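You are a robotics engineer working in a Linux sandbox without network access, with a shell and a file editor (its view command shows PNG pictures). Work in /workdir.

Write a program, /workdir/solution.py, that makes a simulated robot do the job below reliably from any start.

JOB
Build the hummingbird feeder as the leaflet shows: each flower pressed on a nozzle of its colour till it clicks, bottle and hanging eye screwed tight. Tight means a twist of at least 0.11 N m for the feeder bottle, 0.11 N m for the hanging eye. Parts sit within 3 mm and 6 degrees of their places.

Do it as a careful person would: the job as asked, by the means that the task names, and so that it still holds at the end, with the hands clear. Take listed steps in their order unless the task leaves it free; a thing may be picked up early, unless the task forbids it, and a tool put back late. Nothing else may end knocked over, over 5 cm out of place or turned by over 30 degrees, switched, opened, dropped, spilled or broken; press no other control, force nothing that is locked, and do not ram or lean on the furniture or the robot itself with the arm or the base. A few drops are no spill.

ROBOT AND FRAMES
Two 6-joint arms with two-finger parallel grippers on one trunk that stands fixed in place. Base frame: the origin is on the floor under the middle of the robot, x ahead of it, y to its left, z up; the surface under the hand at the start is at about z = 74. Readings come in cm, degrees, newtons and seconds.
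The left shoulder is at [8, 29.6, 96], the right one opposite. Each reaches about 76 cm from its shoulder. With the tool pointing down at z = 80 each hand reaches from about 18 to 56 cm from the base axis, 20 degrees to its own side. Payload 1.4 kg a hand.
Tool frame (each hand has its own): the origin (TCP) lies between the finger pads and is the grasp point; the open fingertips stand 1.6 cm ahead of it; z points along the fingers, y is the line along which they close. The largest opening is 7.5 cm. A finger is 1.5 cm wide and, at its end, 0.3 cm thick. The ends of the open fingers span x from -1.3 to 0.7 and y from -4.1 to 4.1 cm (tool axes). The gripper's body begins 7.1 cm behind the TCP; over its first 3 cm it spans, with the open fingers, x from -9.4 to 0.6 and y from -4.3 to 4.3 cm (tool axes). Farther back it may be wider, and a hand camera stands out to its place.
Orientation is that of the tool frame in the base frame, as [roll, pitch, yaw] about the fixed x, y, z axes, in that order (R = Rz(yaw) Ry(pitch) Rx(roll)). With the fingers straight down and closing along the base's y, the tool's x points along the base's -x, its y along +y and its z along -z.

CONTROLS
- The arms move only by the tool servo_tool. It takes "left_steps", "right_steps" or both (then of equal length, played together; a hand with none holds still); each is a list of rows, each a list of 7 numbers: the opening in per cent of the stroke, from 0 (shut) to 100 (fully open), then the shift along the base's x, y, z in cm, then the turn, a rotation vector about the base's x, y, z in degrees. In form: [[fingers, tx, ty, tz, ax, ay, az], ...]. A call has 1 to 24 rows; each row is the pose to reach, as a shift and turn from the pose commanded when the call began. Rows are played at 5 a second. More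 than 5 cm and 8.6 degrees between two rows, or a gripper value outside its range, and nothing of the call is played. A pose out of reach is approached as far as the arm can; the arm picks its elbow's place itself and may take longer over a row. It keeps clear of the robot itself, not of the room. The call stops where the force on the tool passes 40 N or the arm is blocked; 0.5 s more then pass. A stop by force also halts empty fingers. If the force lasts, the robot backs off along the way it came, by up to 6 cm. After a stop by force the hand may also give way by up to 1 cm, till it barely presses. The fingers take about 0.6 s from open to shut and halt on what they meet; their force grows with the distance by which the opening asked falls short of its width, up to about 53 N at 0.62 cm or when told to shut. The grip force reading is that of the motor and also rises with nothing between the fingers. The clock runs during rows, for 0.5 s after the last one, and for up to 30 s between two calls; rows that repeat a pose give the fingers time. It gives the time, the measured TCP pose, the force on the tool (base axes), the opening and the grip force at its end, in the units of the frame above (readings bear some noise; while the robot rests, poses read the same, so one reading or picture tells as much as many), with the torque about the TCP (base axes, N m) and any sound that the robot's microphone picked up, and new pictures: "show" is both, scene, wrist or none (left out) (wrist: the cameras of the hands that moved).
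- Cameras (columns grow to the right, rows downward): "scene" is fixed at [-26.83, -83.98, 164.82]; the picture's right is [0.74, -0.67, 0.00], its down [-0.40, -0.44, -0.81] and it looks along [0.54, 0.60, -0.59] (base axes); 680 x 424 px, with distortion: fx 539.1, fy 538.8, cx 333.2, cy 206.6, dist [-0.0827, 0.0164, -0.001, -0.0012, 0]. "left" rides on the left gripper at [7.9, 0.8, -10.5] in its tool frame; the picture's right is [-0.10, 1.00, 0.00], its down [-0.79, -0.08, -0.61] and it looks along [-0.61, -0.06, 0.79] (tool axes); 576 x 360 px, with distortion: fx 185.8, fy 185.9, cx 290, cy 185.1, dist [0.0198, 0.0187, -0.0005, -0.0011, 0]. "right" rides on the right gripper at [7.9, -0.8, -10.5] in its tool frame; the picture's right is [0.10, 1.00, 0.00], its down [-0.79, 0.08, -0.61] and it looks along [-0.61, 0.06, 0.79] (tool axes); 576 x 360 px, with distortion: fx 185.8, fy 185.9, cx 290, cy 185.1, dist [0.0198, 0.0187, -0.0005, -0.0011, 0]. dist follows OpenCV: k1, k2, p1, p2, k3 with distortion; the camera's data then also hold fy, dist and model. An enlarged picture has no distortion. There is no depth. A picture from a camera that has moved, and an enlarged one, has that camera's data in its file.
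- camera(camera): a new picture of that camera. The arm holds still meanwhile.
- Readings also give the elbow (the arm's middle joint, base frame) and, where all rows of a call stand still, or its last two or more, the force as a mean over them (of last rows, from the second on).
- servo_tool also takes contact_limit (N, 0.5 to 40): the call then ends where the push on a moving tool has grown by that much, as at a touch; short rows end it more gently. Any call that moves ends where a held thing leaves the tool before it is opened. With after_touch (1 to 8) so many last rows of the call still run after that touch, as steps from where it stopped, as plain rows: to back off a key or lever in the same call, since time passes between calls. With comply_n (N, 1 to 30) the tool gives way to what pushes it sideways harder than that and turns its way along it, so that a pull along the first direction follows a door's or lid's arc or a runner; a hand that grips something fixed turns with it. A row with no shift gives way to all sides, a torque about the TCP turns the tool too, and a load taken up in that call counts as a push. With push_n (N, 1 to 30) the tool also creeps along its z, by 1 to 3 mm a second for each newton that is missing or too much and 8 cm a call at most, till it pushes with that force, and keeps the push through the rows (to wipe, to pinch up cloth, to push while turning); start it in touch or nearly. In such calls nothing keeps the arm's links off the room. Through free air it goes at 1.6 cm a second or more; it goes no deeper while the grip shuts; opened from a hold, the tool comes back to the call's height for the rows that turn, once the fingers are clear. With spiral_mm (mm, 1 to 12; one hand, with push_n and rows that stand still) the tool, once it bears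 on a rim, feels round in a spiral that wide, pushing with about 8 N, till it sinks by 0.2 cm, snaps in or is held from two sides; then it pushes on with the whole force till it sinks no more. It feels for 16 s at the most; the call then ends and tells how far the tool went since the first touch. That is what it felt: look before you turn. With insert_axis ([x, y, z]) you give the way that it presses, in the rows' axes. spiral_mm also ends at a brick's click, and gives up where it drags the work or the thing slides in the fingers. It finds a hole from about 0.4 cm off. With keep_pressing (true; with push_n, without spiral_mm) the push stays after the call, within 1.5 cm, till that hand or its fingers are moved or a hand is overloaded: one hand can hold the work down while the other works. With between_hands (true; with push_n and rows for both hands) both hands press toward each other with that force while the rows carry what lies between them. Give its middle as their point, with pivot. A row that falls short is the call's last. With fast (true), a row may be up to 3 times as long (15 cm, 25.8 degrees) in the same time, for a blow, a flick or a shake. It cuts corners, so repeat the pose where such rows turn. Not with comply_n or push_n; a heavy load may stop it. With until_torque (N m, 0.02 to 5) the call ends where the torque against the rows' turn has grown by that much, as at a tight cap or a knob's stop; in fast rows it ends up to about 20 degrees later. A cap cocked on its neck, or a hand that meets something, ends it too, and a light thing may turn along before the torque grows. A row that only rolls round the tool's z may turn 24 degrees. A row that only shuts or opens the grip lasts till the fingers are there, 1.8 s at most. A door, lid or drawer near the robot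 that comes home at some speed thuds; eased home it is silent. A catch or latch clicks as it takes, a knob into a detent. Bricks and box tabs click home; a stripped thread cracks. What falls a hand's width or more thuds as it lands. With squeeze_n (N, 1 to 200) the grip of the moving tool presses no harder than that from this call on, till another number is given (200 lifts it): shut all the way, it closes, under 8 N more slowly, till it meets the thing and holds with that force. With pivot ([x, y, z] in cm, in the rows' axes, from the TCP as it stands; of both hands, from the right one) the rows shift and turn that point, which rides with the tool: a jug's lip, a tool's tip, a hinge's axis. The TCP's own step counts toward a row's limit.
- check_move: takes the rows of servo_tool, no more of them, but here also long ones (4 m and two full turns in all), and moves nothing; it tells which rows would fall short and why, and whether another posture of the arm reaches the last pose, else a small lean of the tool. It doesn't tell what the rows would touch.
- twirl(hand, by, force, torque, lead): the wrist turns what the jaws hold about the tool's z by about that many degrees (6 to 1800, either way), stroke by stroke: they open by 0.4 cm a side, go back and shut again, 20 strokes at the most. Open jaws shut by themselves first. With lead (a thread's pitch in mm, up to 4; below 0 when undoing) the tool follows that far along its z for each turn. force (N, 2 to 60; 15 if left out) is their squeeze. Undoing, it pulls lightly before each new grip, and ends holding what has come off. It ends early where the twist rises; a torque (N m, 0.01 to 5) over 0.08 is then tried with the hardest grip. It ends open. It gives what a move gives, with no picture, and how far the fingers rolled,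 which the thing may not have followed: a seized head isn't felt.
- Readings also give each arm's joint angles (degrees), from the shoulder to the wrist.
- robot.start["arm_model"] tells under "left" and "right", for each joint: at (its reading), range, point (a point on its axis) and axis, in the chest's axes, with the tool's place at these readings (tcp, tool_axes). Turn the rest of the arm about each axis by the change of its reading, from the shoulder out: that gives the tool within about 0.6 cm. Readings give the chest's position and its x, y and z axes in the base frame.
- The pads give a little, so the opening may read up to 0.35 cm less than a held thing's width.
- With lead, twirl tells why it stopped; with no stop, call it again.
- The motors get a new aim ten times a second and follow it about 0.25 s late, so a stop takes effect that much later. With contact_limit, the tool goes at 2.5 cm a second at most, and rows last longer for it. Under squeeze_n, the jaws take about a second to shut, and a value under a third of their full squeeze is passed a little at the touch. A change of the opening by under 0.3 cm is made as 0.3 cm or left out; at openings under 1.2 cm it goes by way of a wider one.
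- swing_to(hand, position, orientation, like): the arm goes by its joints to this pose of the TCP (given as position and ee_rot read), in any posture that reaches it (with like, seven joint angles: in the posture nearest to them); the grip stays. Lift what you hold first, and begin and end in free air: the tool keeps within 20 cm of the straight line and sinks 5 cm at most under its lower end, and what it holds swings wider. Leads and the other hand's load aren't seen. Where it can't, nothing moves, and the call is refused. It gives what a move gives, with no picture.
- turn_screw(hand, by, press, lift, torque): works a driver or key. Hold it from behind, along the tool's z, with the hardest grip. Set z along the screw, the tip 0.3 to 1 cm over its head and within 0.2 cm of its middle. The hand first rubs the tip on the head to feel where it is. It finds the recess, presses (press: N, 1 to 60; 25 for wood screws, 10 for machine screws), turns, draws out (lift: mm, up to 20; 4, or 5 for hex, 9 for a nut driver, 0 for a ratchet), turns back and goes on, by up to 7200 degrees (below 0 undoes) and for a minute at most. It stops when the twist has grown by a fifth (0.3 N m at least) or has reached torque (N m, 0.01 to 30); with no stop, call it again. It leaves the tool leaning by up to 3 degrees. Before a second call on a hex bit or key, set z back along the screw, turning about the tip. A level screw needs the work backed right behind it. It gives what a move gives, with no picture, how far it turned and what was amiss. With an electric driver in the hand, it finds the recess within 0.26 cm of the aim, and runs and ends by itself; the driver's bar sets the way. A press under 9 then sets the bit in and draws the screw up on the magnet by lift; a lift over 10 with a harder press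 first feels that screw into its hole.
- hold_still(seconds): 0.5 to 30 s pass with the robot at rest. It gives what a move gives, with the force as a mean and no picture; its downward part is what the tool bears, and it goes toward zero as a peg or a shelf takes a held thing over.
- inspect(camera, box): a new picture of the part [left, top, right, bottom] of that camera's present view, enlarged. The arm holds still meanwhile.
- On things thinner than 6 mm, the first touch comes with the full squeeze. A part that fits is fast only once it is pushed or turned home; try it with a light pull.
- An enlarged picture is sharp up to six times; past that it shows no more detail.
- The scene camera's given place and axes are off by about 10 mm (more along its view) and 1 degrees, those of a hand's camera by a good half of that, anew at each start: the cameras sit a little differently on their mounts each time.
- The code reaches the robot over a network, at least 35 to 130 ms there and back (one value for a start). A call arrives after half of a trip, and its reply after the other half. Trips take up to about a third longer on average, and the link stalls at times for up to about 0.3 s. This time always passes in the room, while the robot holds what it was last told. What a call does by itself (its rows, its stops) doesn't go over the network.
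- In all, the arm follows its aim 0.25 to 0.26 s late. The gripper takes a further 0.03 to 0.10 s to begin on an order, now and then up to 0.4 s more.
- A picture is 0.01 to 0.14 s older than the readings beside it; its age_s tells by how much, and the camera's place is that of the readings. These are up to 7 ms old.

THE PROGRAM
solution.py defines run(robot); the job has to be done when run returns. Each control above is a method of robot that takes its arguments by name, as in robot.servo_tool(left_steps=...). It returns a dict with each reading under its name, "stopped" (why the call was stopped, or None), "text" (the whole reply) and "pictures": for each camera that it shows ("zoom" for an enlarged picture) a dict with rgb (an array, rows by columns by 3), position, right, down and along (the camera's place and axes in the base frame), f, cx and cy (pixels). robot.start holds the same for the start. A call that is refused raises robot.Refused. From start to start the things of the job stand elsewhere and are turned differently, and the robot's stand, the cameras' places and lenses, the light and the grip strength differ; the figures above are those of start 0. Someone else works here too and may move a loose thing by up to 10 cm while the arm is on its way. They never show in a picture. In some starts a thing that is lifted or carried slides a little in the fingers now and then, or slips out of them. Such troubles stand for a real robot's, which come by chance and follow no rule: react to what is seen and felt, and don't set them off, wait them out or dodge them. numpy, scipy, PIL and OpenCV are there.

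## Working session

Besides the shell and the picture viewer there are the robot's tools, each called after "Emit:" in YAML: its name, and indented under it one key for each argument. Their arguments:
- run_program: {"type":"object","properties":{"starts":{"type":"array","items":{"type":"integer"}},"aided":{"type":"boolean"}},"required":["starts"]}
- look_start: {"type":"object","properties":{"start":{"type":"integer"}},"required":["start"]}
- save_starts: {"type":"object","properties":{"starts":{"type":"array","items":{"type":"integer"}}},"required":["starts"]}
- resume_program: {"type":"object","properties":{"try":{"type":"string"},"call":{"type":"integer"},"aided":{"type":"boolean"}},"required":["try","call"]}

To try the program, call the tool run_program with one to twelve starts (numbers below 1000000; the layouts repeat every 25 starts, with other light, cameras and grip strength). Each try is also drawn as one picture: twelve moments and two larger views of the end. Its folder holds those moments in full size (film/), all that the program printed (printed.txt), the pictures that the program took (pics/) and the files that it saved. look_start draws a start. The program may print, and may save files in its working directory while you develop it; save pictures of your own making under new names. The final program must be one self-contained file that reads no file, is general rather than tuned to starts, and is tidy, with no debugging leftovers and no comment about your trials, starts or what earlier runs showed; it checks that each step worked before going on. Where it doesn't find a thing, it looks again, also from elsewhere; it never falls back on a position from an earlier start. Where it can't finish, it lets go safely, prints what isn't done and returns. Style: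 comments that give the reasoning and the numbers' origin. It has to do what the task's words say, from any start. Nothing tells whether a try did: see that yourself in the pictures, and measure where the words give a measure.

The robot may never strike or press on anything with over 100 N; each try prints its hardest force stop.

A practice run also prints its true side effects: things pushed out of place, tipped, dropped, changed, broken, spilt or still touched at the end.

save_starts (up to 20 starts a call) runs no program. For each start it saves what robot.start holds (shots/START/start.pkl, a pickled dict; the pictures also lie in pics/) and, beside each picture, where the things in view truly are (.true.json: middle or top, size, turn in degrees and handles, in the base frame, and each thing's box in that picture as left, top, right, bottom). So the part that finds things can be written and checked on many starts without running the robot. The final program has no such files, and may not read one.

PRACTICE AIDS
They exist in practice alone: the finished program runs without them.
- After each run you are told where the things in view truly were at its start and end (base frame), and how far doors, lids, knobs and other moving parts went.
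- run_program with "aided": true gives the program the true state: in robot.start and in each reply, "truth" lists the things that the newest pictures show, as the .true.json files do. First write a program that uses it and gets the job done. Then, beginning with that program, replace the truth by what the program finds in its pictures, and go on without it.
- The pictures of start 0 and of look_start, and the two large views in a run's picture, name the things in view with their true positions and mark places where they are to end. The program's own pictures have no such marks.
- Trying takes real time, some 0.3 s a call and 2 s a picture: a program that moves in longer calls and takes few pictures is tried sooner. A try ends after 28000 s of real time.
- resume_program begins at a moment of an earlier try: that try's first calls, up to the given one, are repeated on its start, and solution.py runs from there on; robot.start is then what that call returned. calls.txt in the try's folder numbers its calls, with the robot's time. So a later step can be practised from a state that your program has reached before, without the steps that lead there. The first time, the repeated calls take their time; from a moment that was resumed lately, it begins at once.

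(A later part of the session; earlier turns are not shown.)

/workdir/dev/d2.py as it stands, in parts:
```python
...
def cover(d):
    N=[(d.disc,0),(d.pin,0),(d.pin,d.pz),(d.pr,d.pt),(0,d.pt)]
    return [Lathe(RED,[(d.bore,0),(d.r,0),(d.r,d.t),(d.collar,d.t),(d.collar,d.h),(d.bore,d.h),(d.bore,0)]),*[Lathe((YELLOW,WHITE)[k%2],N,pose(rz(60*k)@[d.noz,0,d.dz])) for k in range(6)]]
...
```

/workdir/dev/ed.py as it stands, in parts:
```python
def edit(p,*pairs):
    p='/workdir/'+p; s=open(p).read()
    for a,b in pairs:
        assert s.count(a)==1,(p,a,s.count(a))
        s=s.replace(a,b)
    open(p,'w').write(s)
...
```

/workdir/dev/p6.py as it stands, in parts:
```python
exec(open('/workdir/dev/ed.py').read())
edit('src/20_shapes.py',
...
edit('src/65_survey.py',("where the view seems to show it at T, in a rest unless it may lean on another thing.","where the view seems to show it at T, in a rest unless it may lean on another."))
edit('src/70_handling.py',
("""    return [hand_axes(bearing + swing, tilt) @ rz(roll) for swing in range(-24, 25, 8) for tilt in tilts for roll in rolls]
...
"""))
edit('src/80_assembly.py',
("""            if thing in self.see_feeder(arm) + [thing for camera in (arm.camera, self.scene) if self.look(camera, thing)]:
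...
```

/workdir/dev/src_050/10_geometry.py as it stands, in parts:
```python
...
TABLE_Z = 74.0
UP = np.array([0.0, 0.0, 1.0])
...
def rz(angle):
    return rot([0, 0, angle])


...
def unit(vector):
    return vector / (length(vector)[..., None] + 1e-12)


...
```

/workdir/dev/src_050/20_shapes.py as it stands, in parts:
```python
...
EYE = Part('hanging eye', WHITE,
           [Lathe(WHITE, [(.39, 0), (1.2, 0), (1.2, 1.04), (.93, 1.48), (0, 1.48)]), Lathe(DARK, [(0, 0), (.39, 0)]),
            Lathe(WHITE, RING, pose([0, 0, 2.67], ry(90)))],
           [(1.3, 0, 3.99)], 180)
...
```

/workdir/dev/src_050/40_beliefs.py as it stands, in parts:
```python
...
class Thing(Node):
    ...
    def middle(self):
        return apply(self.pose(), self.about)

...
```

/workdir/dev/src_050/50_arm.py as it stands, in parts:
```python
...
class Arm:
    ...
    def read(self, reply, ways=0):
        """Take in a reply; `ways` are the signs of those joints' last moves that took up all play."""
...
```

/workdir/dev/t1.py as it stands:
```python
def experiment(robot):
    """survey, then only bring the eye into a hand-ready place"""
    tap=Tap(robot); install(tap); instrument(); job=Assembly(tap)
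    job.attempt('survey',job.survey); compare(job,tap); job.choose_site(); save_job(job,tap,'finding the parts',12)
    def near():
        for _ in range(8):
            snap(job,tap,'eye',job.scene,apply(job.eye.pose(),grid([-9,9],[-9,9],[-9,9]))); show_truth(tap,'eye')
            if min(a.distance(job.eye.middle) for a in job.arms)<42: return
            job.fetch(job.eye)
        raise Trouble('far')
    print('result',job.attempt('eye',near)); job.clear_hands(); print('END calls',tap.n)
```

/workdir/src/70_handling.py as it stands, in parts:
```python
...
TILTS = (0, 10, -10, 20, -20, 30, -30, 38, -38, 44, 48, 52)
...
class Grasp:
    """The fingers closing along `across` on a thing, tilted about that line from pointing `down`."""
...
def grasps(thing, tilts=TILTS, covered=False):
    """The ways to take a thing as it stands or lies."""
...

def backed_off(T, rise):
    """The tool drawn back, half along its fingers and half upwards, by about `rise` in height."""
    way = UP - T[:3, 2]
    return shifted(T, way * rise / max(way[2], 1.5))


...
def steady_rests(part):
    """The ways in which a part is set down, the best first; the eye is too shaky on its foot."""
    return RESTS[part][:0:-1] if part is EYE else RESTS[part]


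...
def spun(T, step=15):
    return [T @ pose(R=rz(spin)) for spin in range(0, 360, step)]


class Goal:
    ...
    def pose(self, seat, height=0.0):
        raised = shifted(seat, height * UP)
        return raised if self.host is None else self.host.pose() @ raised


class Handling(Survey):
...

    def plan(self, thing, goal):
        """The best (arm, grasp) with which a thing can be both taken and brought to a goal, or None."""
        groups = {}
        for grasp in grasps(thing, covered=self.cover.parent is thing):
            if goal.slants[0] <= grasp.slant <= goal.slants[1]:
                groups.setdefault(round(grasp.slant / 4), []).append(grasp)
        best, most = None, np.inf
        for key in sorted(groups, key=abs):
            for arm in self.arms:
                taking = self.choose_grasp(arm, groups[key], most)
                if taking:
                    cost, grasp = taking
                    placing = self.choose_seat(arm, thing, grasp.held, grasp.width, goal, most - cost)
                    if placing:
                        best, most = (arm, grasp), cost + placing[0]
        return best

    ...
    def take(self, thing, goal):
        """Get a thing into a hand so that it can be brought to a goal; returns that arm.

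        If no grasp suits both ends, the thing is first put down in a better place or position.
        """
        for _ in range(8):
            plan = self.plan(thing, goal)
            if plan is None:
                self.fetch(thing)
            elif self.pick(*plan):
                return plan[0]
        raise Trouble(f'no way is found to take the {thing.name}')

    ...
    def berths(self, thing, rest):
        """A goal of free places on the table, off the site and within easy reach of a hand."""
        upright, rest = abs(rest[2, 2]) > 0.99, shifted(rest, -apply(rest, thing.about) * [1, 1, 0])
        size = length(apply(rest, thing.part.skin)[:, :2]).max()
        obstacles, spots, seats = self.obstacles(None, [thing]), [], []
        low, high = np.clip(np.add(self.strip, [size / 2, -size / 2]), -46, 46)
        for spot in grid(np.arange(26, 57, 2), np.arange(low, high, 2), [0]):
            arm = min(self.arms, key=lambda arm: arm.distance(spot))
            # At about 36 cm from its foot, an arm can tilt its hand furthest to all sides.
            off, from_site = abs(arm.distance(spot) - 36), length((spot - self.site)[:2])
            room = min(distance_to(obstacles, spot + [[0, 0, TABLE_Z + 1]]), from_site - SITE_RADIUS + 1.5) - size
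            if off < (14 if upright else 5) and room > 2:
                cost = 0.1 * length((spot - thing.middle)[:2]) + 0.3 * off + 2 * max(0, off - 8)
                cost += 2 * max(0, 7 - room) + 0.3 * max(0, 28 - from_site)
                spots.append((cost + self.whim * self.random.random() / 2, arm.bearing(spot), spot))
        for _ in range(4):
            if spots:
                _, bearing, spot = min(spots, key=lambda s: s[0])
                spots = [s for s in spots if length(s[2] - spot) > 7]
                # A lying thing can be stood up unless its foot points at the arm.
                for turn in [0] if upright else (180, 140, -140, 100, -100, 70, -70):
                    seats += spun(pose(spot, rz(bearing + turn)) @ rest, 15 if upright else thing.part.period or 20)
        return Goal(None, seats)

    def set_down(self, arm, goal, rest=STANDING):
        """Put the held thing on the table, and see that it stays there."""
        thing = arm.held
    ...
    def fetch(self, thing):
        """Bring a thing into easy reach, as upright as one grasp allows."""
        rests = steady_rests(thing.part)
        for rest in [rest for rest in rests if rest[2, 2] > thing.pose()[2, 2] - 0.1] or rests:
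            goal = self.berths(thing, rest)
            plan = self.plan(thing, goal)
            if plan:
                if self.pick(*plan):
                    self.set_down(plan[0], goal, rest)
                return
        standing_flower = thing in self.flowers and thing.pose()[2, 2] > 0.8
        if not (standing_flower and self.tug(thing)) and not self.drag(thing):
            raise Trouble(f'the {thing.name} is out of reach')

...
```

View /workdir/pics/a.png

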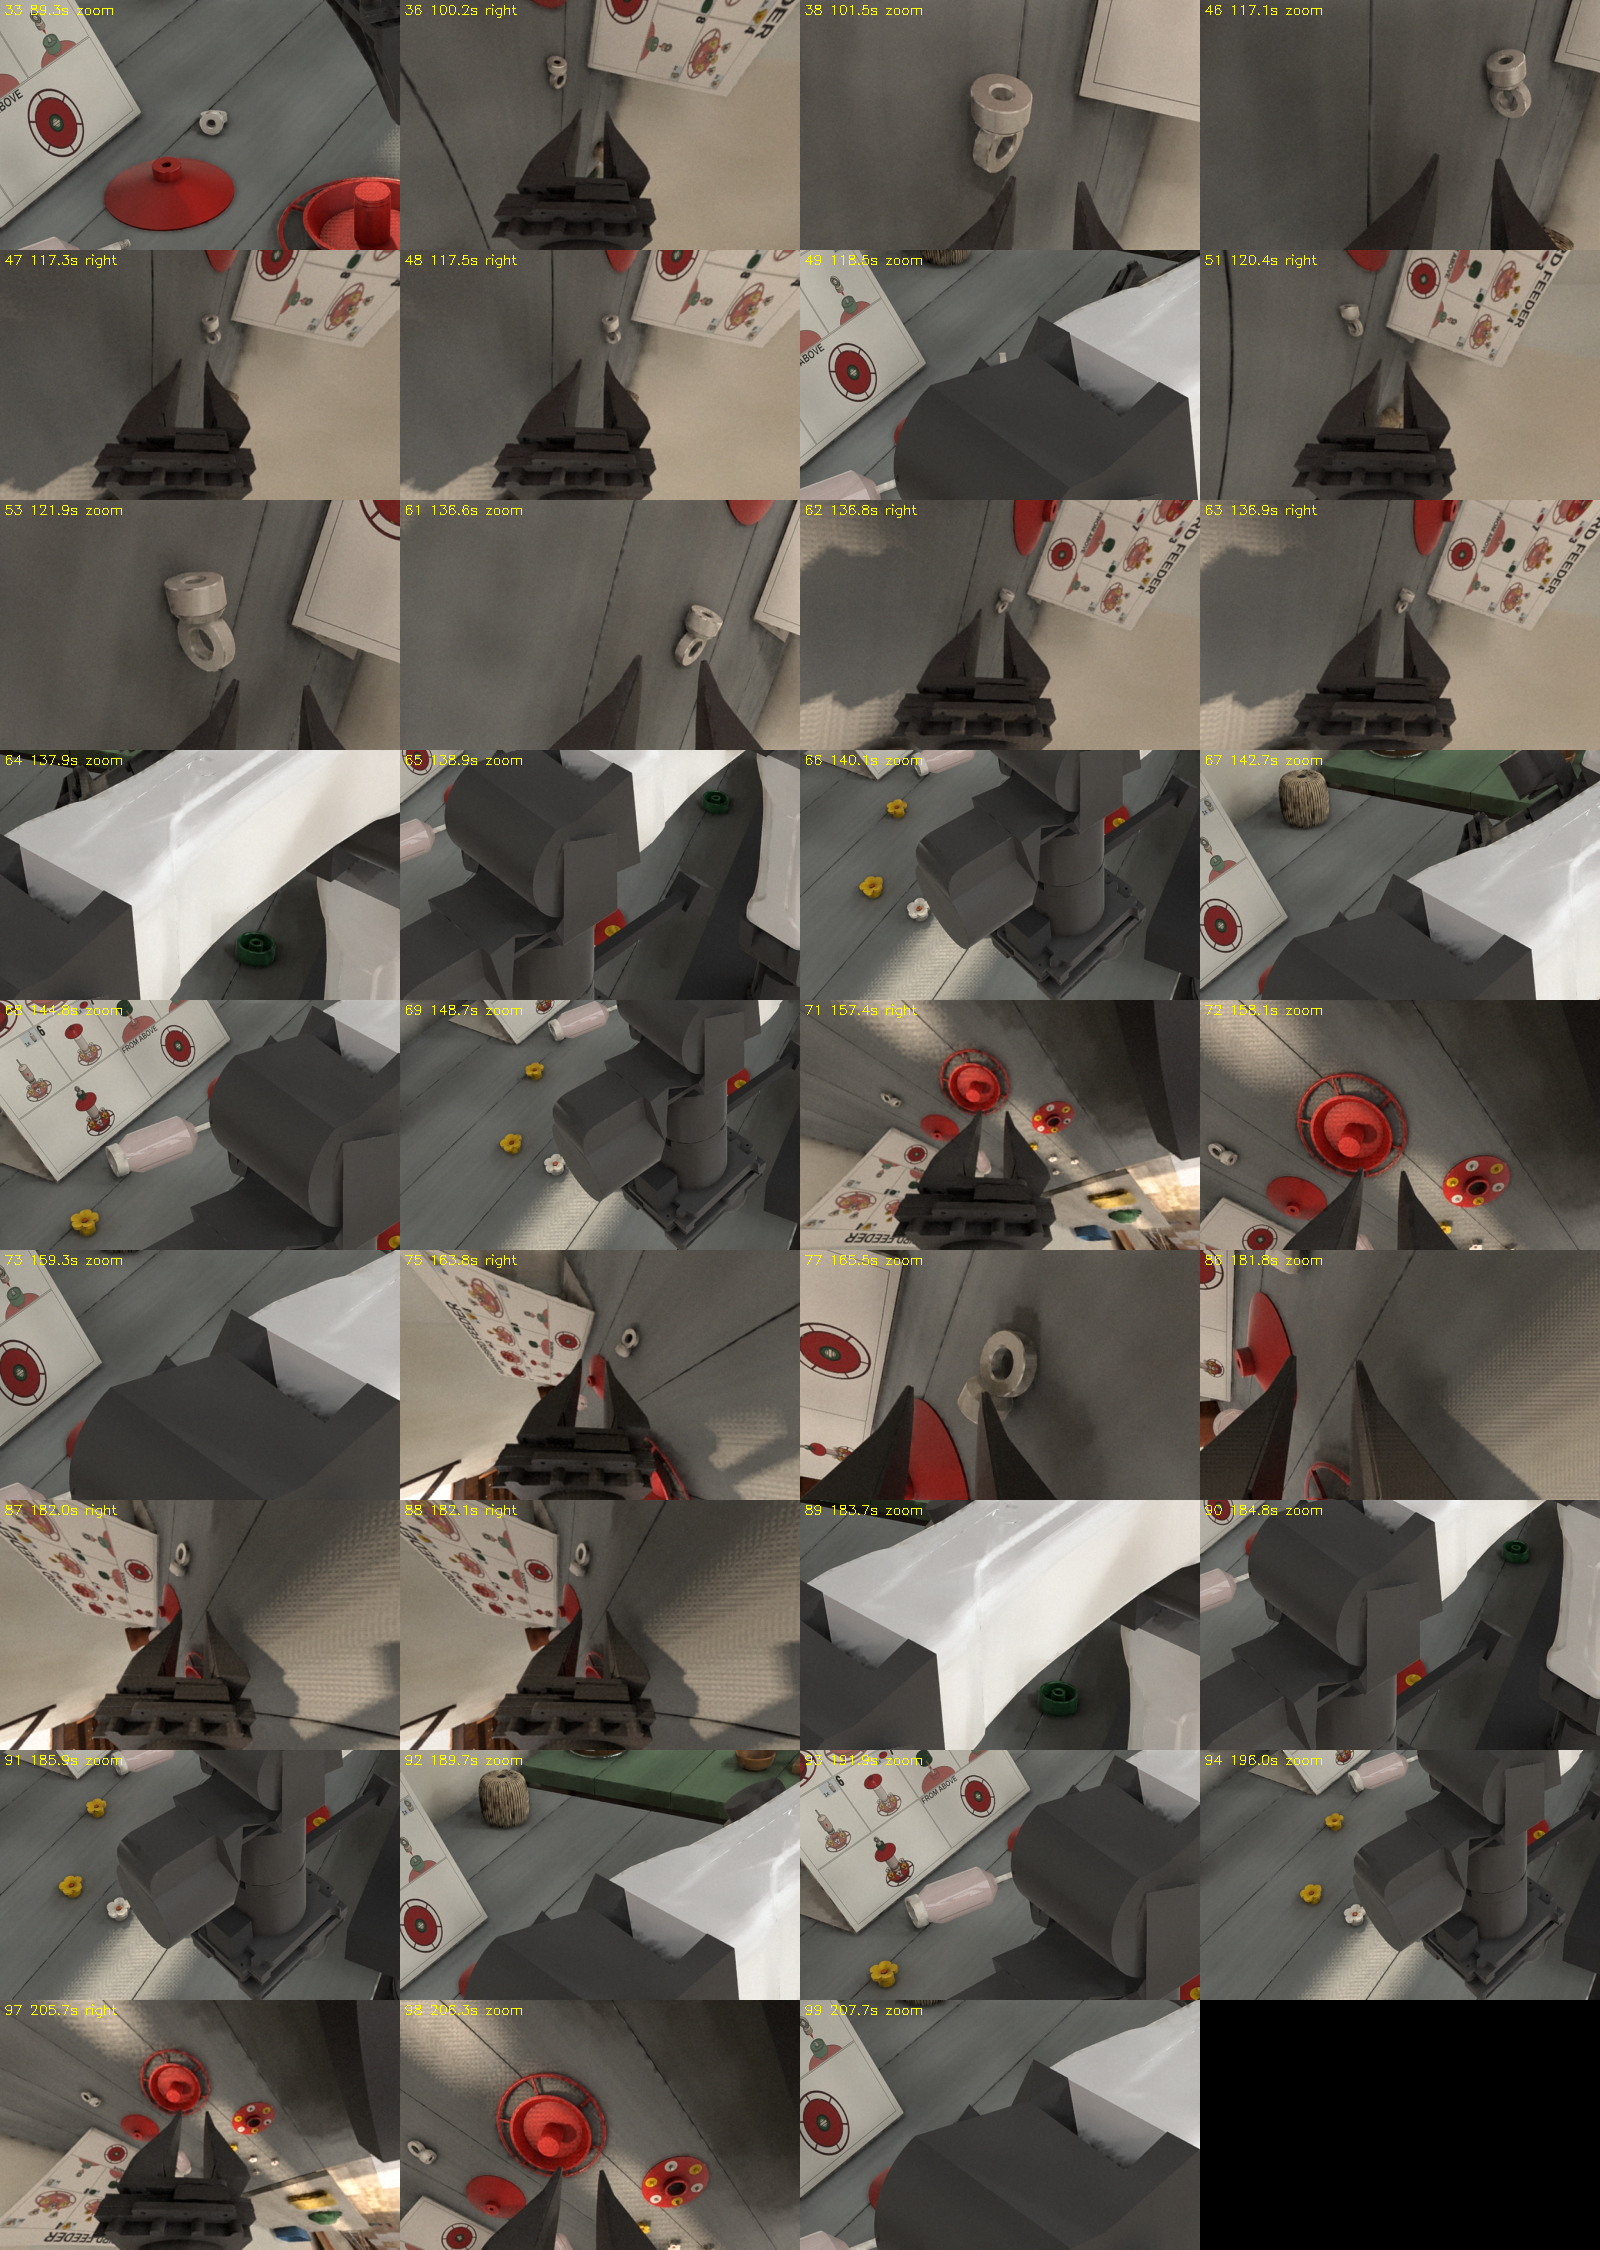

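```bash
cd /workdir; python3 - <<'E'
exec(open('/workdir/dev/ed.py').read())
H='src/70_handling.py'; A='src/80_assembly.py'
edit(H,
('''def backed_off(T, rise):''','''def end_grasps(thing):
    """The ways to take the lying eye by its two ends: the only far-reaching ones if it lies across the arm."""
    axis = thing.pose()[:3, 2]
    if thing.part is not EYE or abs(axis[2]) > 0.8:
        return []
    # The ring's end may be down on the table, so the tips go as low as they can.
    grip = (1.95, 4.15, thing.middle[2] - TABLE_Z - 0.55, 3.2)
    return [Grasp(thing, grip, -UP, sign * unit(axis * [1, 1, 0]), tilt) for sign in (1, -1) for tilt in TILTS]


def backed_off(T, rise):'''),
('''    def plan(self, thing, goal):
        """The best (arm, grasp) with which a thing can be both taken and brought to a goal, or None."""
        groups = {}
        for grasp in grasps(thing, covered=self.cover.parent is thing):
''','''    def plan(self, thing, goal, options):
        """The best (arm, grasp) with which a thing can be both taken and brought to a goal, or None."""
        groups = {}
        for grasp in options:
'''),
('''            plan = self.plan(thing, goal)
            if plan is None:''','''            plan = self.plan(thing, goal, grasps(thing, covered=self.cover.parent is thing))
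            if plan is None:'''),
('''            plan = self.plan(thing, goal)
            if plan:''','''            plan = self.plan(thing, goal, options) or self.plan(thing, goal, end_grasps(thing))
            if plan:'''),
('''        rests = steady_rests(thing.part)
        for rest in [rest''','''        rests, options = steady_rests(thing.part), grasps(thing, covered=self.cover.parent is thing)
        for rest in [rest'''),
('''                    seats += spun(pose(spot, rz(bearing + turn)) @ rest, 15 if upright else thing.part.period or 20)
''','''                    seats += spun(pose(spot, rz(bearing + turn)) @ rest, 15 if upright else thing.part.period or 20)
        # A lying thing may have rocked in the fingers; it will rock back when it is let go.
        if thing.part.period and not upright:
            seats = [seat @ pose(R=rz(rock)) for seat in seats for rock in (0, 8, -8)]
'''))
E
cat src/*.py | awk 'length>120'; dev/mk t1.py
```

```text
(no output)
```

Emit:
run_program:
  starts: [22,422,447,407]
  aided: true

```text
start 22: the program ran to its end; ended at 145 s after 68 calls; force stops 0; side effects: none; picture: runs/054_start22/film.png
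truly, at the start (base frame, cm): feeder basin middle [43.8, -6.9, 76.7], turned -92.0 degrees; feeder cover middle [35.0, 17.5, 74.9], turned 68.0 degrees; rain hood middle [64.9, -6.0, 75.7], turned 34.0 degrees; ant cup middle [25.2, -19.4, 75.0], turned -23.0 degrees; yellow feeder flower middle [59.3, 45.5, 75.0], turned 54.0 degrees; white feeder flower middle [45.5, 35.1, 75.0], turned 59.0 degrees; yellow feeder flower middle [47.0, 23.1, 75.0], turned -86.0 degrees; white feeder flower middle [50.1, 46.2, 75.0], turned 32.0 degrees; yellow feeder flower middle [67.2, 30.0, 75.0], turned -43.0 degrees; white feeder flower middle [39.9, 43.4, 75.0], turned 168.0 degrees; feeder bottle middle [66.2, 12.9, 76.8], turned -120.0 degrees; hanging eye middle [67.2, -18.9, 74.9], turned 24.0 degrees; table football ball middle [47.0, -40.7, 76.3], turned 63.0 degrees
truly, at the end (base frame, cm): feeder basin middle [43.8, -6.9, 76.7], turned -92.0 degrees; feeder cover middle [35.0, 17.5, 74.9], turned 68.0 degrees; rain hood middle [64.9, -6.0, 75.7], turned 34.0 degrees; ant cup middle [25.2, -19.4, 75.0], turned -23.0 degrees; yellow feeder flower middle [59.3, 45.5, 75.0], turned 54.0 degrees; white feeder flower middle [45.5, 35.1, 75.0], turned 59.0 degrees; yellow feeder flower middle [47.0, 23.1, 75.0], turned -86.0 degrees; white feeder flower middle [50.1, 46.2, 75.0], turned 32.0 degrees; yellow feeder flower middle [67.2, 30.0, 75.0], turned -43.0 degrees; feeder bottle middle [66.2, 12.9, 76.8], turned -120.0 degrees; hanging eye middle [46.3, -25.2, 74.9], turned 1.0 degrees; table football ball middle [47.0, -40.7, 76.3], turned 63.0 degrees; small wooden dish middle [47.2, -41.2, 75.4], turned -106.0 degrees; corner post middle [40.3, -84.4, 80.3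], turned 0.0 degrees
END calls 68
stat {'route': [16.0, 1.0], 'servo_tool': [33.0, 108.0], 'inspect': [23.0, 52.0], 'fit': [1100.0, 55.0], 'camera': [12.0, 11.0]} real 237

start 422: the program ran to its end; ended at 118 s after 57 calls; force stops 0; side effects: none; picture: runs/054_start422/film.png
truly, at the start (base frame, cm): feeder basin middle [43.8, -6.9, 76.7], turned -92.0 degrees; feeder cover middle [35.0, 17.5, 74.9], turned 68.0 degrees; rain hood middle [64.9, -6.0, 75.7], turned 34.0 degrees; ant cup middle [25.2, -19.4, 75.0], turned -23.0 degrees; yellow feeder flower middle [59.3, 45.6, 75.0], turned 54.0 degrees; white feeder flower middle [45.5, 35.1, 75.0], turned 59.0 degrees; yellow feeder flower middle [47.0, 23.1, 75.0], turned -86.0 degrees; white feeder flower middle [50.1, 46.2, 75.0], turned 32.0 degrees; yellow feeder flower middle [67.2, 30.0, 75.0], turned -43.0 degrees; white feeder flower middle [39.9, 43.4, 75.0], turned 168.0 degrees; feeder bottle middle [66.1, 12.9, 76.8], turned -120.0 degrees; hanging eye middle [67.2, -18.9, 74.9], turned 24.0 degrees; table football ball middle [47.1, -40.7, 76.3], turned 63.0 degrees
truly, at the end (base frame, cm): feeder basin middle [43.8, -6.9, 76.7], turned -92.0 degrees; feeder cover middle [35.0, 17.5, 74.9], turned 68.0 degrees; rain hood middle [64.9, -6.0, 75.7], turned 34.0 degrees; ant cup middle [25.2, -19.4, 75.0], turned -23.0 degrees; yellow feeder flower middle [59.3, 45.6, 75.0], turned 54.0 degrees; white feeder flower middle [45.5, 35.1, 75.0], turned 59.0 degrees; yellow feeder flower middle [47.0, 23.1, 75.0], turned -86.0 degrees; white feeder flower middle [50.1, 46.2, 75.0], turned 32.0 degrees; yellow feeder flower middle [67.2, 30.0, 75.0], turned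 -43.0 degrees; white feeder flower middle [39.9, 43.4, 75.0], turned 168.0 degrees; feeder bottle middle [66.1, 12.9, 76.8], turned -120.0 degrees; hanging eye middle [42.9, -27.3, 74.9], turned -3.0 degrees; table football ball middle [47.1, -40.7, 76.3], turned 63.0 degrees; small wooden dish middle [47.2, -41.1, 75.4], turned -106.0 degrees; corner post middle [40.3, -84.4, 80.3], turned 0.0 degrees
END calls 57
stat {'route': [14.0, 1.0], 'servo_tool': [33.0, 93.0], 'inspect': [16.0, 38.0], 'fit': [517.0, 35.0], 'camera': [8.0, 7.0]} real 180

start 447: the program ran to its end; ended at 110 s after 56 calls; force stops 0; side effects: none; picture: runs/054_start447/film.png
truly, at the start (base frame, cm): feeder basin middle [43.8, -6.9, 76.7], turned -92.0 degrees; feeder cover middle [35.0, 17.5, 74.9], turned 68.0 degrees; rain hood middle [64.9, -6.0, 75.7], turned 34.0 degrees; ant cup middle [25.2, -19.4, 75.0], turned -23.0 degrees; yellow feeder flower middle [59.3, 45.5, 75.0], turned 54.0 degrees; white feeder flower middle [45.5, 35.1, 75.0], turned 59.0 degrees; yellow feeder flower middle [47.0, 23.1, 75.0], turned -86.0 degrees; white feeder flower middle [50.1, 46.2, 75.0], turned 32.0 degrees; yellow feeder flower middle [67.2, 30.0, 75.0], turned -43.0 degrees; white feeder flower middle [39.9, 43.4, 75.0], turned 168.0 degrees; feeder bottle middle [66.2, 12.9, 76.8], turned -120.0 degrees; hanging eye middle [67.2, -18.9, 74.9], turned 24.0 degrees; table football ball middle [47.0, -40.7, 76.3], turned 63.0 degrees; small wooden dish middle [47.2, -41.2, 75.4], turned -106.0 degrees
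truly, at the end (base frame, cm): feeder basin middle [43.8, -6.9, 76.7], turned -92.0 degrees; feeder cover middle [35.0, 17.5, 74.9], turned 68.0 degrees; rain hood middle [64.9, -6.0, 75.7], turned 34.0 degrees; ant cup middle [25.2, -19.4, 75.0], turned -23.0 degrees; yellow feeder flower middle [59.3, 45.5, 75.0], turned 54.0 degrees; white feeder flower middle [45.5, 35.1, 75.0], turned 59.0 degrees; yellow feeder flower middle [47.0, 23.1, 75.0], turned -86.0 degrees; white feeder flower middle [50.1, 46.2, 75.0], turned 32.0 degrees; yellow feeder flower middle [67.2, 30.0, 75.0], turned -43.0 degrees; white feeder flower middle [39.9, 43.4, 75.0], turned 168.0 degrees; feeder bottle middle [66.2, 12.9, 76.8], turned -120.0 degrees; hanging eye middle [42.5, -27.3, 74.9], turned -3.0 degrees; table football ball middle [47.0, -40.7, 76.3], turned 63.0 degrees; small wooden dish middle [47.2, -41.2, 75.4], turned -106.0 degrees; corner post middle [40.3, -84.4, 80.3], turned 0.0 degrees
END calls 56
stat {'route': [14.0, 1.0], 'servo_tool': [32.0, 93.0], 'inspect': [16.0, 33.0], 'fit': [436.0, 28.0], 'camera': [8.0, 7.0]} real 167

start 407: the program ran to its end; ended at 87 s after 54 calls; force stops 0; side effects: none; picture: runs/054_start407/film.png
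truly, at the start (base frame, cm): feeder basin middle [46.3, -11.7, 76.7], turned 175.0 degrees; feeder cover middle [39.0, 10.6, 74.9], turned -145.0 degrees; rain hood middle [68.1, -31.3, 75.7], turned 6.0 degrees; ant cup middle [52.1, -49.5, 75.0], turned 6.0 degrees; yellow feeder flower middle [58.2, 17.6, 75.0], turned 16.0 degrees; white feeder flower middle [53.0, 4.3, 75.0], turned -59.0 degrees; yellow feeder flower middle [66.0, -3.7, 75.0], turned 115.0 degrees; white feeder flower middle [50.4, 25.5, 75.0], turned 174.0 degrees; yellow feeder flower middle [71.7, 1.5, 75.0], turned 171.0 degrees; white feeder flower middle [49.1, 33.1, 75.0], turned -163.0 degrees; feeder bottle middle [45.6, -37.8, 76.8], turned -160.0 degrees; hanging eye middle [65.6, -20.0, 74.9], turned -110.0 degrees; folded yellow t-shirt middle [47.5, 77.5, 77.1], turned -89.0 degrees
truly, at the end (base frame, cm): feeder basin middle [46.3, -11.7, 76.7], turned 175.0 degrees; feeder cover middle [39.0, 10.6, 74.9], turned -145.0 degrees; rain hood middle [68.1, -31.3, 75.7], turned 6.0 degrees; ant cup middle [52.1, -49.5, 75.0], turned 6.0 degrees; yellow feeder flower middle [58.2, 17.6, 75.0], turned 16.0 degrees; white feeder flower middle [53.0, 4.3, 75.0], turned -59.0 degrees; yellow feeder flower middle [66.0, -3.7, 75.0], turned 115.0 degrees; white feeder flower middle [50.4, 25.5, 75.0], turned 174.0 degrees; yellow feeder flower middle [71.7, 1.5, 75.0], turned 171.0 degrees; white feeder flower middle [49.1, 33.1, 75.0], turned -163.0 degrees; feeder bottle middle [45.6, -37.8, 76.8], turned -160.0 degrees; hanging eye middle [46.3, -26.5, 74.9], turned -84.0 degrees; folded yellow t-shirt middle [47.5, 77.5, 77.1], turned -89.0 degrees
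END calls 54
stat {'route': [14.0, 1.0], 'servo_tool': [30.0, 85.0], 'inspect': [16.0, 18.0], 'fit': [223.0, 14.0], 'camera': [8.0, 6.0]} real 130
```

```bash
cd /workdir; for d in runs/054*; do echo == $d; grep -v "^      fit\|^   \[\|^   route\|true \[" $d/log.txt | cut -c1-150; done
```

```text
== runs/054_start22
   truth: hanging eye [67.2, -18.9, 74.9] y24.0 t106
  [37] fetch hanging eye
  [37] pick right hanging eye slant-106 tilt0 at[ 54 -21  76]
eye: the hanging eye is not where it was
  [43] recover 
   truth: hanging eye [67.2, -18.9, 74.9] y24.0 t106
  [45] fetch hanging eye
  [45] pick right hanging eye slant-142 tilt38 at[ 66 -19  76]
  [53] close_on right hanging eye slant-142 tilt38 at[ 66 -19  76] gap 4.1
  [56] carry right  q[  8  27 126  -8  -6  -9] tilt35 slid[-0.04 -0.04  0.05 -1.    4.12 -1.33]
  [65] set_down right   
   truth: hanging eye [46.3, -25.2, 74.9] y1.0 t106
result True
END calls 68
stat {'route': [16.0, 1.0], 'servo_tool': [33.0, 108.0], 'inspect': [23.0, 52.0], 'fit': [1100.0, 55.0], 'camera': [12.0, 11.0]} real 237
== runs/054_start407
   truth: hanging eye [65.6, -20.0, 74.9] y-110.0 t106
  [30] fetch hanging eye
  [30] pick right hanging eye slant-68 tilt38 at[ 66 -20  76]
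  [39] close_on right hanging eye slant-68 tilt38 at[ 66 -20  76] gap 2.31
  [42] carry right  q[  5  29 125 -12   0   4] tilt39 slid[-0.11 -0.01  0.09  0.51  0.4  -0.8 ]
  [51] set_down right   
   truth: hanging eye [46.3, -26.5, 74.9] y-84.0 t106
result True
END calls 54
stat {'route': [14.0, 1.0], 'servo_tool': [30.0, 85.0], 'inspect': [16.0, 18.0], 'fit': [223.0, 14.0], 'camera': [8.0, 6.0]} real 130
== runs/054_start422
   truth: hanging eye [67.2, -18.9, 74.9] y24.0 t106
  [30] fetch hanging eye
  [30] pick right hanging eye slant-142 tilt38 at[ 65 -18  76]
  [42] close_on right hanging eye slant-142 tilt38 at[ 65 -18  76] gap 4.06
  [45] carry right  q[  7  22 133  -8  -8 -11] tilt34 slid[-0.15 -0.04  0.1  -1.77  3.35 -1.92]
  [54] set_down right   
   truth: hanging eye [42.9, -27.3, 74.9] y-3.0 t106
result True
END calls 57
stat {'route': [14.0, 1.0], 'servo_tool': [33.0, 93.0], 'inspect': [16.0, 38.0], 'fit': [517.0, 35.0], 'camera': [8.0, 7.0]} real 180
== runs/054_start447
   truth: hanging eye [67.2, -18.9, 74.9] y24.0 t106
  [30] fetch hanging eye
  [30] pick right hanging eye slant-142 tilt38 at[ 65 -17  76]
  [41] close_on right hanging eye slant-142 tilt38 at[ 65 -18  76] gap 4.1
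  [44] carry right  q[  6  21 136 -11  -6  -9] tilt34 slid[-0.06 -0.03  0.15 -1.27  4.54 -0.99]
  [53] set_down right   
   truth: hanging eye [42.5, -27.3, 74.9] y-3.0 t106
result True
END calls 56
stat {'route': [14.0, 1.0], 'servo_tool': [32.0, 93.0], 'inspect': [16.0, 33.0], 'fit': [436.0, 28.0], 'camera': [8.0, 7.0]} real 167
```

```bash
cd /workdir; grep -n "def end_grasps\|def straighten\|def crest\|def approach" src/*.py; cat src/*.py | awk 'length>120'; dev/mk f1.py; tail -1 solution.py
```

```text
src/70_handling.py:72:def end_grasps(thing):
src/70_handling.py:105:def crest(thing):
src/70_handling.py:210:    def approach(self, arm, thing, T, rise):
src/80_assembly.py:182:    def straighten(self, arm, goal, seat):
def experiment(robot): whole(robot)
```

Emit:
run_program:
  starts: [12,19,14,16,22,15]
  aided: true

```text
start 12: the program ran to its end; ended at 1192 s after 751 calls; force stops 2, the hardest at 40 N; side effects: none; picture: runs/055_start12/film.png
truly, at the start (base frame, cm): feeder basin middle [57.8, -4.5, 76.7], turned 115.0 degrees; feeder cover middle [40.5, 23.5, 74.9], turned 76.0 degrees; rain hood middle [60.6, -26.9, 75.7], turned 105.0 degrees; ant cup middle [44.6, -20.5, 75.0], turned 18.0 degrees; yellow feeder flower middle [41.2, 37.7, 75.0], turned -88.0 degrees; white feeder flower middle [56.9, 14.0, 75.0], turned -174.0 degrees; yellow feeder flower middle [41.1, -2.9, 75.0], turned 178.0 degrees; white feeder flower middle [66.5, 22.4, 75.0], turned 130.0 degrees; yellow feeder flower middle [65.5, 42.7, 75.0], turned 81.0 degrees; white feeder flower middle [52.9, 33.5, 75.0], turned 5.0 degrees; feeder bottle middle [43.5, -49.7, 76.8], turned 135.0 degrees; hanging eye middle [45.9, -31.2, 74.9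], turned 42.0 degrees
truly, at the end (base frame, cm): feeder basin middle [28.9, -9.6, 76.7], turned -109.0 degrees; feeder cover middle [28.9, -9.7, 77.5], turned -26.0 degrees; rain hood middle [28.9, -9.6, 90.5], turned 88.0 degrees; ant cup middle [29.0, -9.6, 93.2], turned -175.0 degrees; yellow feeder flower middle [28.6, -4.8, 78.0], turned 167.0 degrees; white feeder flower middle [24.5, -7.5, 78.0], turned -75.0 degrees; yellow feeder flower middle [33.3, -11.8, 78.0], turned 147.0 degrees; white feeder flower middle [29.3, -14.6, 78.0], turned 25.0 degrees; yellow feeder flower middle [24.9, -12.4, 78.0], turned 84.0 degrees; white feeder flower middle [33.0, -6.9, 78.0], turned -120.0 degrees
END left: [] calls 751 clock 1191.9
stat {'route': [73.0, 6.0], 'servo_tool': [504.0, 2659.0], 'inspect': [153.0, 145.0], 'fit': [1257.0, 67.0], 'camera': [94.0, 80.0]} real 2992

start 19: the program ran to its end; ended at 1183 s after 722 calls; force stops 0; side effects: none; picture: runs/055_start19/film.png
truly, at the start (base frame, cm): feeder basin middle [49.6, -15.1, 76.7], turned -92.0 degrees; feeder cover middle [34.0, 3.6, 74.9], turned -15.0 degrees; rain hood middle [59.3, -43.6, 75.7], turned 167.0 degrees; ant cup middle [37.6, -42.0, 75.0], turned -153.0 degrees; yellow feeder flower middle [59.5, 19.5, 75.0], turned 15.0 degrees; white feeder flower middle [64.7, -4.0, 75.0], turned -13.0 degrees; yellow feeder flower middle [53.6, 26.2, 75.0], turned -38.0 degrees; white feeder flower middle [44.7, 22.5, 75.0], turned -64.0 degrees; yellow feeder flower middle [33.7, 20.4, 75.0], turned -93.0 degrees; white feeder flower middle [70.8, -6.1, 75.0], turned 131.0 degrees; feeder bottle middle [67.4, -23.7, 76.8], turned -132.0 degrees;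 hanging eye middle [37.1, -21.2, 74.9], turned -169.0 degrees
truly, at the end (base frame, cm): feeder basin middle [30.6, -7.8, 76.7], turned -164.0 degrees; feeder cover middle [30.6, -7.8, 77.5], turned -112.0 degrees; rain hood middle [30.6, -7.7, 90.5], turned -60.0 degrees; ant cup middle [30.6, -7.7, 93.2], turned -93.0 degrees; yellow feeder flower middle [27.6, -3.9, 78.0], turned 89.0 degrees; white feeder flower middle [25.8, -8.5, 78.0], turned -106.0 degrees; yellow feeder flower middle [28.8, -12.3, 78.0], turned 173.0 degrees; white feeder flower middle [33.7, -11.6, 78.0], turned -128.0 degrees; yellow feeder flower middle [35.5, -7.1, 78.0], turned 71.0 degrees; white feeder flower middle [32.5, -3.2, 78.0], turned 19.0 degrees; feeder bottle middle [30.6, -7.8, 86.7], turned -3.0 degrees; hanging eye middle [30.6, -7.8, 96.2], turned 110.0 degrees; table football ball middle [47.5, -57.9, 76.3], turned 75.0 degrees; small wooden dish middle [47.7, -58.3, 75.4], turned -94.0 degrees; folded yellow t-shirt middle [42.5, 77.5, 77.1], turned -89.0 degrees; folded yellow t-shirt middle [43.5, 77.9, 75.0], turned -91.0 degrees
END left: [] calls 722 clock 1182.8
stat {'route': [75.0, 5.0], 'servo_tool': [477.0, 2418.0], 'inspect': [154.0, 157.0], 'fit': [1480.0, 72.0], 'camera': [91.0, 85.0]} real 2774

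start 14: the program ran to its end; ended at 1072 s after 681 calls; force stops 0; side effects: none; picture: runs/055_start14/film.png
truly, at the start (base frame, cm): feeder basin middle [43.4, -3.4, 76.7], turned 84.0 degrees; feeder cover middle [45.1, 38.5, 74.9], turned 167.0 degrees; rain hood middle [63.7, -19.4, 75.7], turned 8.0 degrees; ant cup middle [42.5, -34.5, 75.0], turned -129.0 degrees; yellow feeder flower middle [27.1, 15.2, 75.0], turned -46.0 degrees; white feeder flower middle [73.0, 18.5, 75.0], turned -28.0 degrees; yellow feeder flower middle [53.3, 11.3, 75.0], turned -115.0 degrees; white feeder flower middle [61.2, 39.6, 75.0], turned 158.0 degrees; yellow feeder flower middle [45.4, 23.7, 75.0], turned -167.0 degrees; white feeder flower middle [58.0, 3.0, 75.0], turned -150.0 degrees; feeder bottle middle [44.6, -19.5, 76.8], turned -171.0 degrees; hanging eye middle [35.9, -51.2, 74.9], turned 137.0 degrees
truly, at the end (base frame, cm): feeder basin middle [31.5, -9.7, 76.7], turned 10.0 degrees; feeder cover middle [31.6, -9.7, 77.5], turned 17.0 degrees; rain hood middle [31.6, -9.7, 90.5], turned -162.0 degrees; ant cup middle [31.6, -9.7, 93.2], turned 80.0 degrees; yellow feeder flower middle [36.2, -8.2, 78.0], turned -98.0 degrees; white feeder flower middle [26.9, -11.1, 78.0], turned -164.0 degrees; yellow feeder flower middle [30.5, -14.4, 78.0], turned 151.0 degrees; white feeder flower middle [35.2, -13.0, 78.0], turned 54.0 degrees; yellow feeder flower middle [28.0, -6.3, 78.0], turned 160.0 degrees; white feeder flower middle [32.6, -4.9, 78.0], turned -81.0 degrees; feeder bottle middle [31.5, -9.7, 86.7], turned -94.0 degrees; hanging eye middle [31.5, -9.7, 96.2], turned -71.0 degrees
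END left: [] calls 681 clock 1072.2
stat {'route': [60.0, 4.0], 'servo_tool': [446.0, 2441.0], 'inspect': [151.0, 123.0], 'fit': [1006.0, 55.0], 'camera': [84.0, 71.0]} real 2731

start 16: the program ran to its end; ended at 1198 s after 726 calls; force stops 0; side effects: none; picture: runs/055_start16/film.png
truly, at the start (base frame, cm): feeder basin middle [50.5, -11.0, 76.7], turned -90.0 degrees; feeder cover middle [53.1, 9.4, 74.9], turned 5.0 degrees; rain hood middle [63.1, -37.3, 75.7], turned 92.0 degrees; ant cup middle [29.8, -18.7, 75.0], turned -81.0 degrees; yellow feeder flower middle [67.5, 7.4, 75.0], turned -166.0 degrees; white feeder flower middle [64.1, -7.8, 75.0], turned 123.0 degrees; yellow feeder flower middle [41.9, 6.5, 75.0], turned -75.0 degrees; white feeder flower middle [55.3, 33.2, 75.0], turned 92.0 degrees; yellow feeder flower middle [70.5, 15.4, 75.0], turned -106.0 degrees; white feeder flower middle [44.6, 21.0, 75.0], turned 84.0 degrees; feeder bottle middle [51.3, -26.2, 76.8], turned -38.0 degrees; hanging eye middle [39.2, -26.3, 74.9], turned -104.0 degrees
truly, at the end (base frame, cm): feeder basin middle [29.4, -5.8, 76.7], turned 133.0 degrees; feeder cover middle [29.3, -5.7, 77.5], turned 2.0 degrees; rain hood middle [29.3, -5.8, 90.5], turned -130.0 degrees; ant cup middle [29.3, -5.8, 93.2], turned 107.0 degrees; yellow feeder flower middle [27.0, -10.1, 78.0], turned 86.0 degrees; white feeder flower middle [31.9, -9.9, 78.0], turned 81.0 degrees; yellow feeder flower middle [34.2, -5.6, 78.0], turned 167.0 degrees; white feeder flower middle [24.4, -5.9, 78.0], turned -66.0 degrees; yellow feeder flower middle [26.8, -1.6, 78.0], turned 176.0 degrees; white feeder flower middle [31.7, -1.4,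 78.0], turned -41.0 degrees; feeder bottle middle [29.4, -5.8, 86.7], turned -157.0 degrees; hanging eye middle [29.4, -5.8, 96.2], turned -64.0 degrees
END left: [] calls 726 clock 1197.4
stat {'route': [70.0, 7.0], 'servo_tool': [495.0, 2633.0], 'inspect': [148.0, 126.0], 'fit': [970.0, 51.0], 'camera': [83.0, 71.0]} real 2925

start 22: the program ran to its end; ended at 1198 s after 731 calls; force stops 0; side effects: none; picture: runs/055_start22/film.png
truly, at the start (base frame, cm): feeder basin middle [43.8, -6.9, 76.7], turned -92.0 degrees; feeder cover middle [35.0, 17.5, 74.9], turned 68.0 degrees; rain hood middle [64.9, -6.0, 75.7], turned 34.0 degrees; ant cup middle [25.2, -19.4, 75.0], turned -23.0 degrees; yellow feeder flower middle [59.3, 45.5, 75.0], turned 54.0 degrees; white feeder flower middle [45.5, 35.1, 75.0], turned 59.0 degrees; yellow feeder flower middle [47.0, 23.1, 75.0], turned -86.0 degrees; white feeder flower middle [50.1, 46.2, 75.0], turned 32.0 degrees; yellow feeder flower middle [67.2, 30.0, 75.0], turned -43.0 degrees; white feeder flower middle [39.9, 43.4, 75.0], turned 168.0 degrees; feeder bottle middle [66.2, 12.9, 76.8], turned -120.0 degrees; hanging eye middle [67.2, -18.9, 74.9], turned 24.0 degrees; table football ball middle [47.0, -40.7, 76.3], turned 63.0 degrees
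truly, at the end (base frame, cm): feeder basin middle [31.7, -9.7, 76.7], turned -96.0 degrees; feeder cover middle [31.7, -9.7, 77.5], turned 16.0 degrees; ant cup middle [31.6, -9.7, 93.2], turned 69.0 degrees; yellow feeder flower middle [30.5, -14.5, 78.0], turned -34.0 degrees; white feeder flower middle [35.2, -13.1, 78.0], turned 24.0 degrees; yellow feeder flower middle [28.2, -6.3, 78.0], turned -150.0 degrees; white feeder flower middle [27.0, -11.0, 78.0], turned -84.0 degrees; yellow feeder flower middle [36.4, -8.4, 78.0], turned -61.0 degrees; white feeder flower middle [32.9, -5.0, 78.0], turned 65.0 degrees; feeder bottle middle [31.7, -9.7, 86.7], turned 84.0 degrees; table football ball middle [47.0, -40.7, 76.3], turned 63.0 degrees; small wooden dish middle [47.2, -41.2, 75.4], turned -106.0 degrees; corner post middle [40.3, -84.4, 80.3], turned 0.0 degrees; corner post middle [45.5, -84.4, 80.3], turned -90.0 degrees
END left: [] calls 731 clock 1198.1
stat {'route': [61.0, 6.0], 'servo_tool': [480.0, 2664.0], 'inspect': [160.0, 159.0], 'fit': [1709.0, 89.0], 'camera': [91.0, 80.0]} real 3034

start 15: the program ran to its end; ended at 441 s after 366 calls; force stops 0; side effects: none; picture: runs/055_start15/film.png
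truly, at the start (base frame, cm): feeder basin middle [47.7, -26.2, 76.7], turned 87.0 degrees; feeder cover middle [29.0, -15.9, 74.9], turned -7.0 degrees; rain hood middle [48.2, -44.9, 75.7], turned -176.0 degrees; ant cup middle [35.5, -59.9, 75.0], turned -125.0 degrees; yellow feeder flower middle [49.1, 12.2, 75.0], turned 157.0 degrees; white feeder flower middle [55.0, 15.9, 75.0], turned 133.0 degrees; yellow feeder flower middle [33.5, 11.3, 75.0], turned 45.0 degrees; white feeder flower middle [70.0, 10.2, 75.0], turned -136.0 degrees; yellow feeder flower middle [48.7, -1.7, 75.0], turned -173.0 degrees; white feeder flower middle [54.6, -13.4, 75.0], turned -113.0 degrees; feeder bottle middle [30.9, -40.4, 76.8], turned 3.0 degrees; hanging eye middle [67.6, -45.3, 74.9], turned -61.0 degrees; folded yellow t-shirt middle [42.5, 67.5, 77.1], turned -89.0 degrees; folded yellow t-shirt middle [43.5, 67.9, 75.0], turned -91.0 degrees
truly, at the end (base frame, cm): feeder basin middle [47.7, -26.2, 76.7], turned 87.0 degrees; feeder cover middle [29.0, -15.9, 74.9], turned -7.0 degrees; rain hood middle [48.2, -44.9, 75.7], turned -176.0 degrees; ant cup middle [35.5, -59.9, 75.0], turned -125.0 degrees; yellow feeder flower middle [49.1, 12.2, 75.0], turned 157.0 degrees; white feeder flower middle [55.0, 15.9, 75.0], turned 133.0 degrees; yellow feeder flower middle [33.5, 11.3, 75.0], turned 45.0 degrees; white feeder flower middle [70.0, 10.2, 75.0], turned -136.0 degrees; yellow feeder flower middle [48.7, -1.7, 75.0], turned -173.0 degrees; white feeder flower middle [54.6, -13.4, 75.0], turned -113.0 degrees; feeder bottle middle [30.9, -40.4, 76.8], turned 3.0 degrees; hanging eye middle [67.6, -45.3, 74.9], turned -61.0 degrees; folded yellow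 t-shirt middle [42.5, 67.5, 77.1], turned -89.0 degrees; folded yellow t-shirt middle [43.5, 67.9, 75.0], turned -91.0 degrees; table football ball middle [52.0, -59.6, 76.3], turned 43.0 degrees; small wooden dish middle [52.0, -60.1, 75.4], turned -126.0 degrees
END left: ['finding the parts', 'basin', 'cover', 'yellow flower 1', 'yellow flower 2', 'yellow flower 3', 'white flower 1', 'white flower 2', 'white flower 3', 'bottle', 'hood', 'ant cup', 'hanging eye'] calls 366 clock 441.1
stat {'route': [58.0, 2.0], 'servo_tool': [142.0, 363.0], 'inspect': [169.0, 174.0], 'fit': [1209.0, 52.0], 'camera': [55.0, 50.0]} real 679
```

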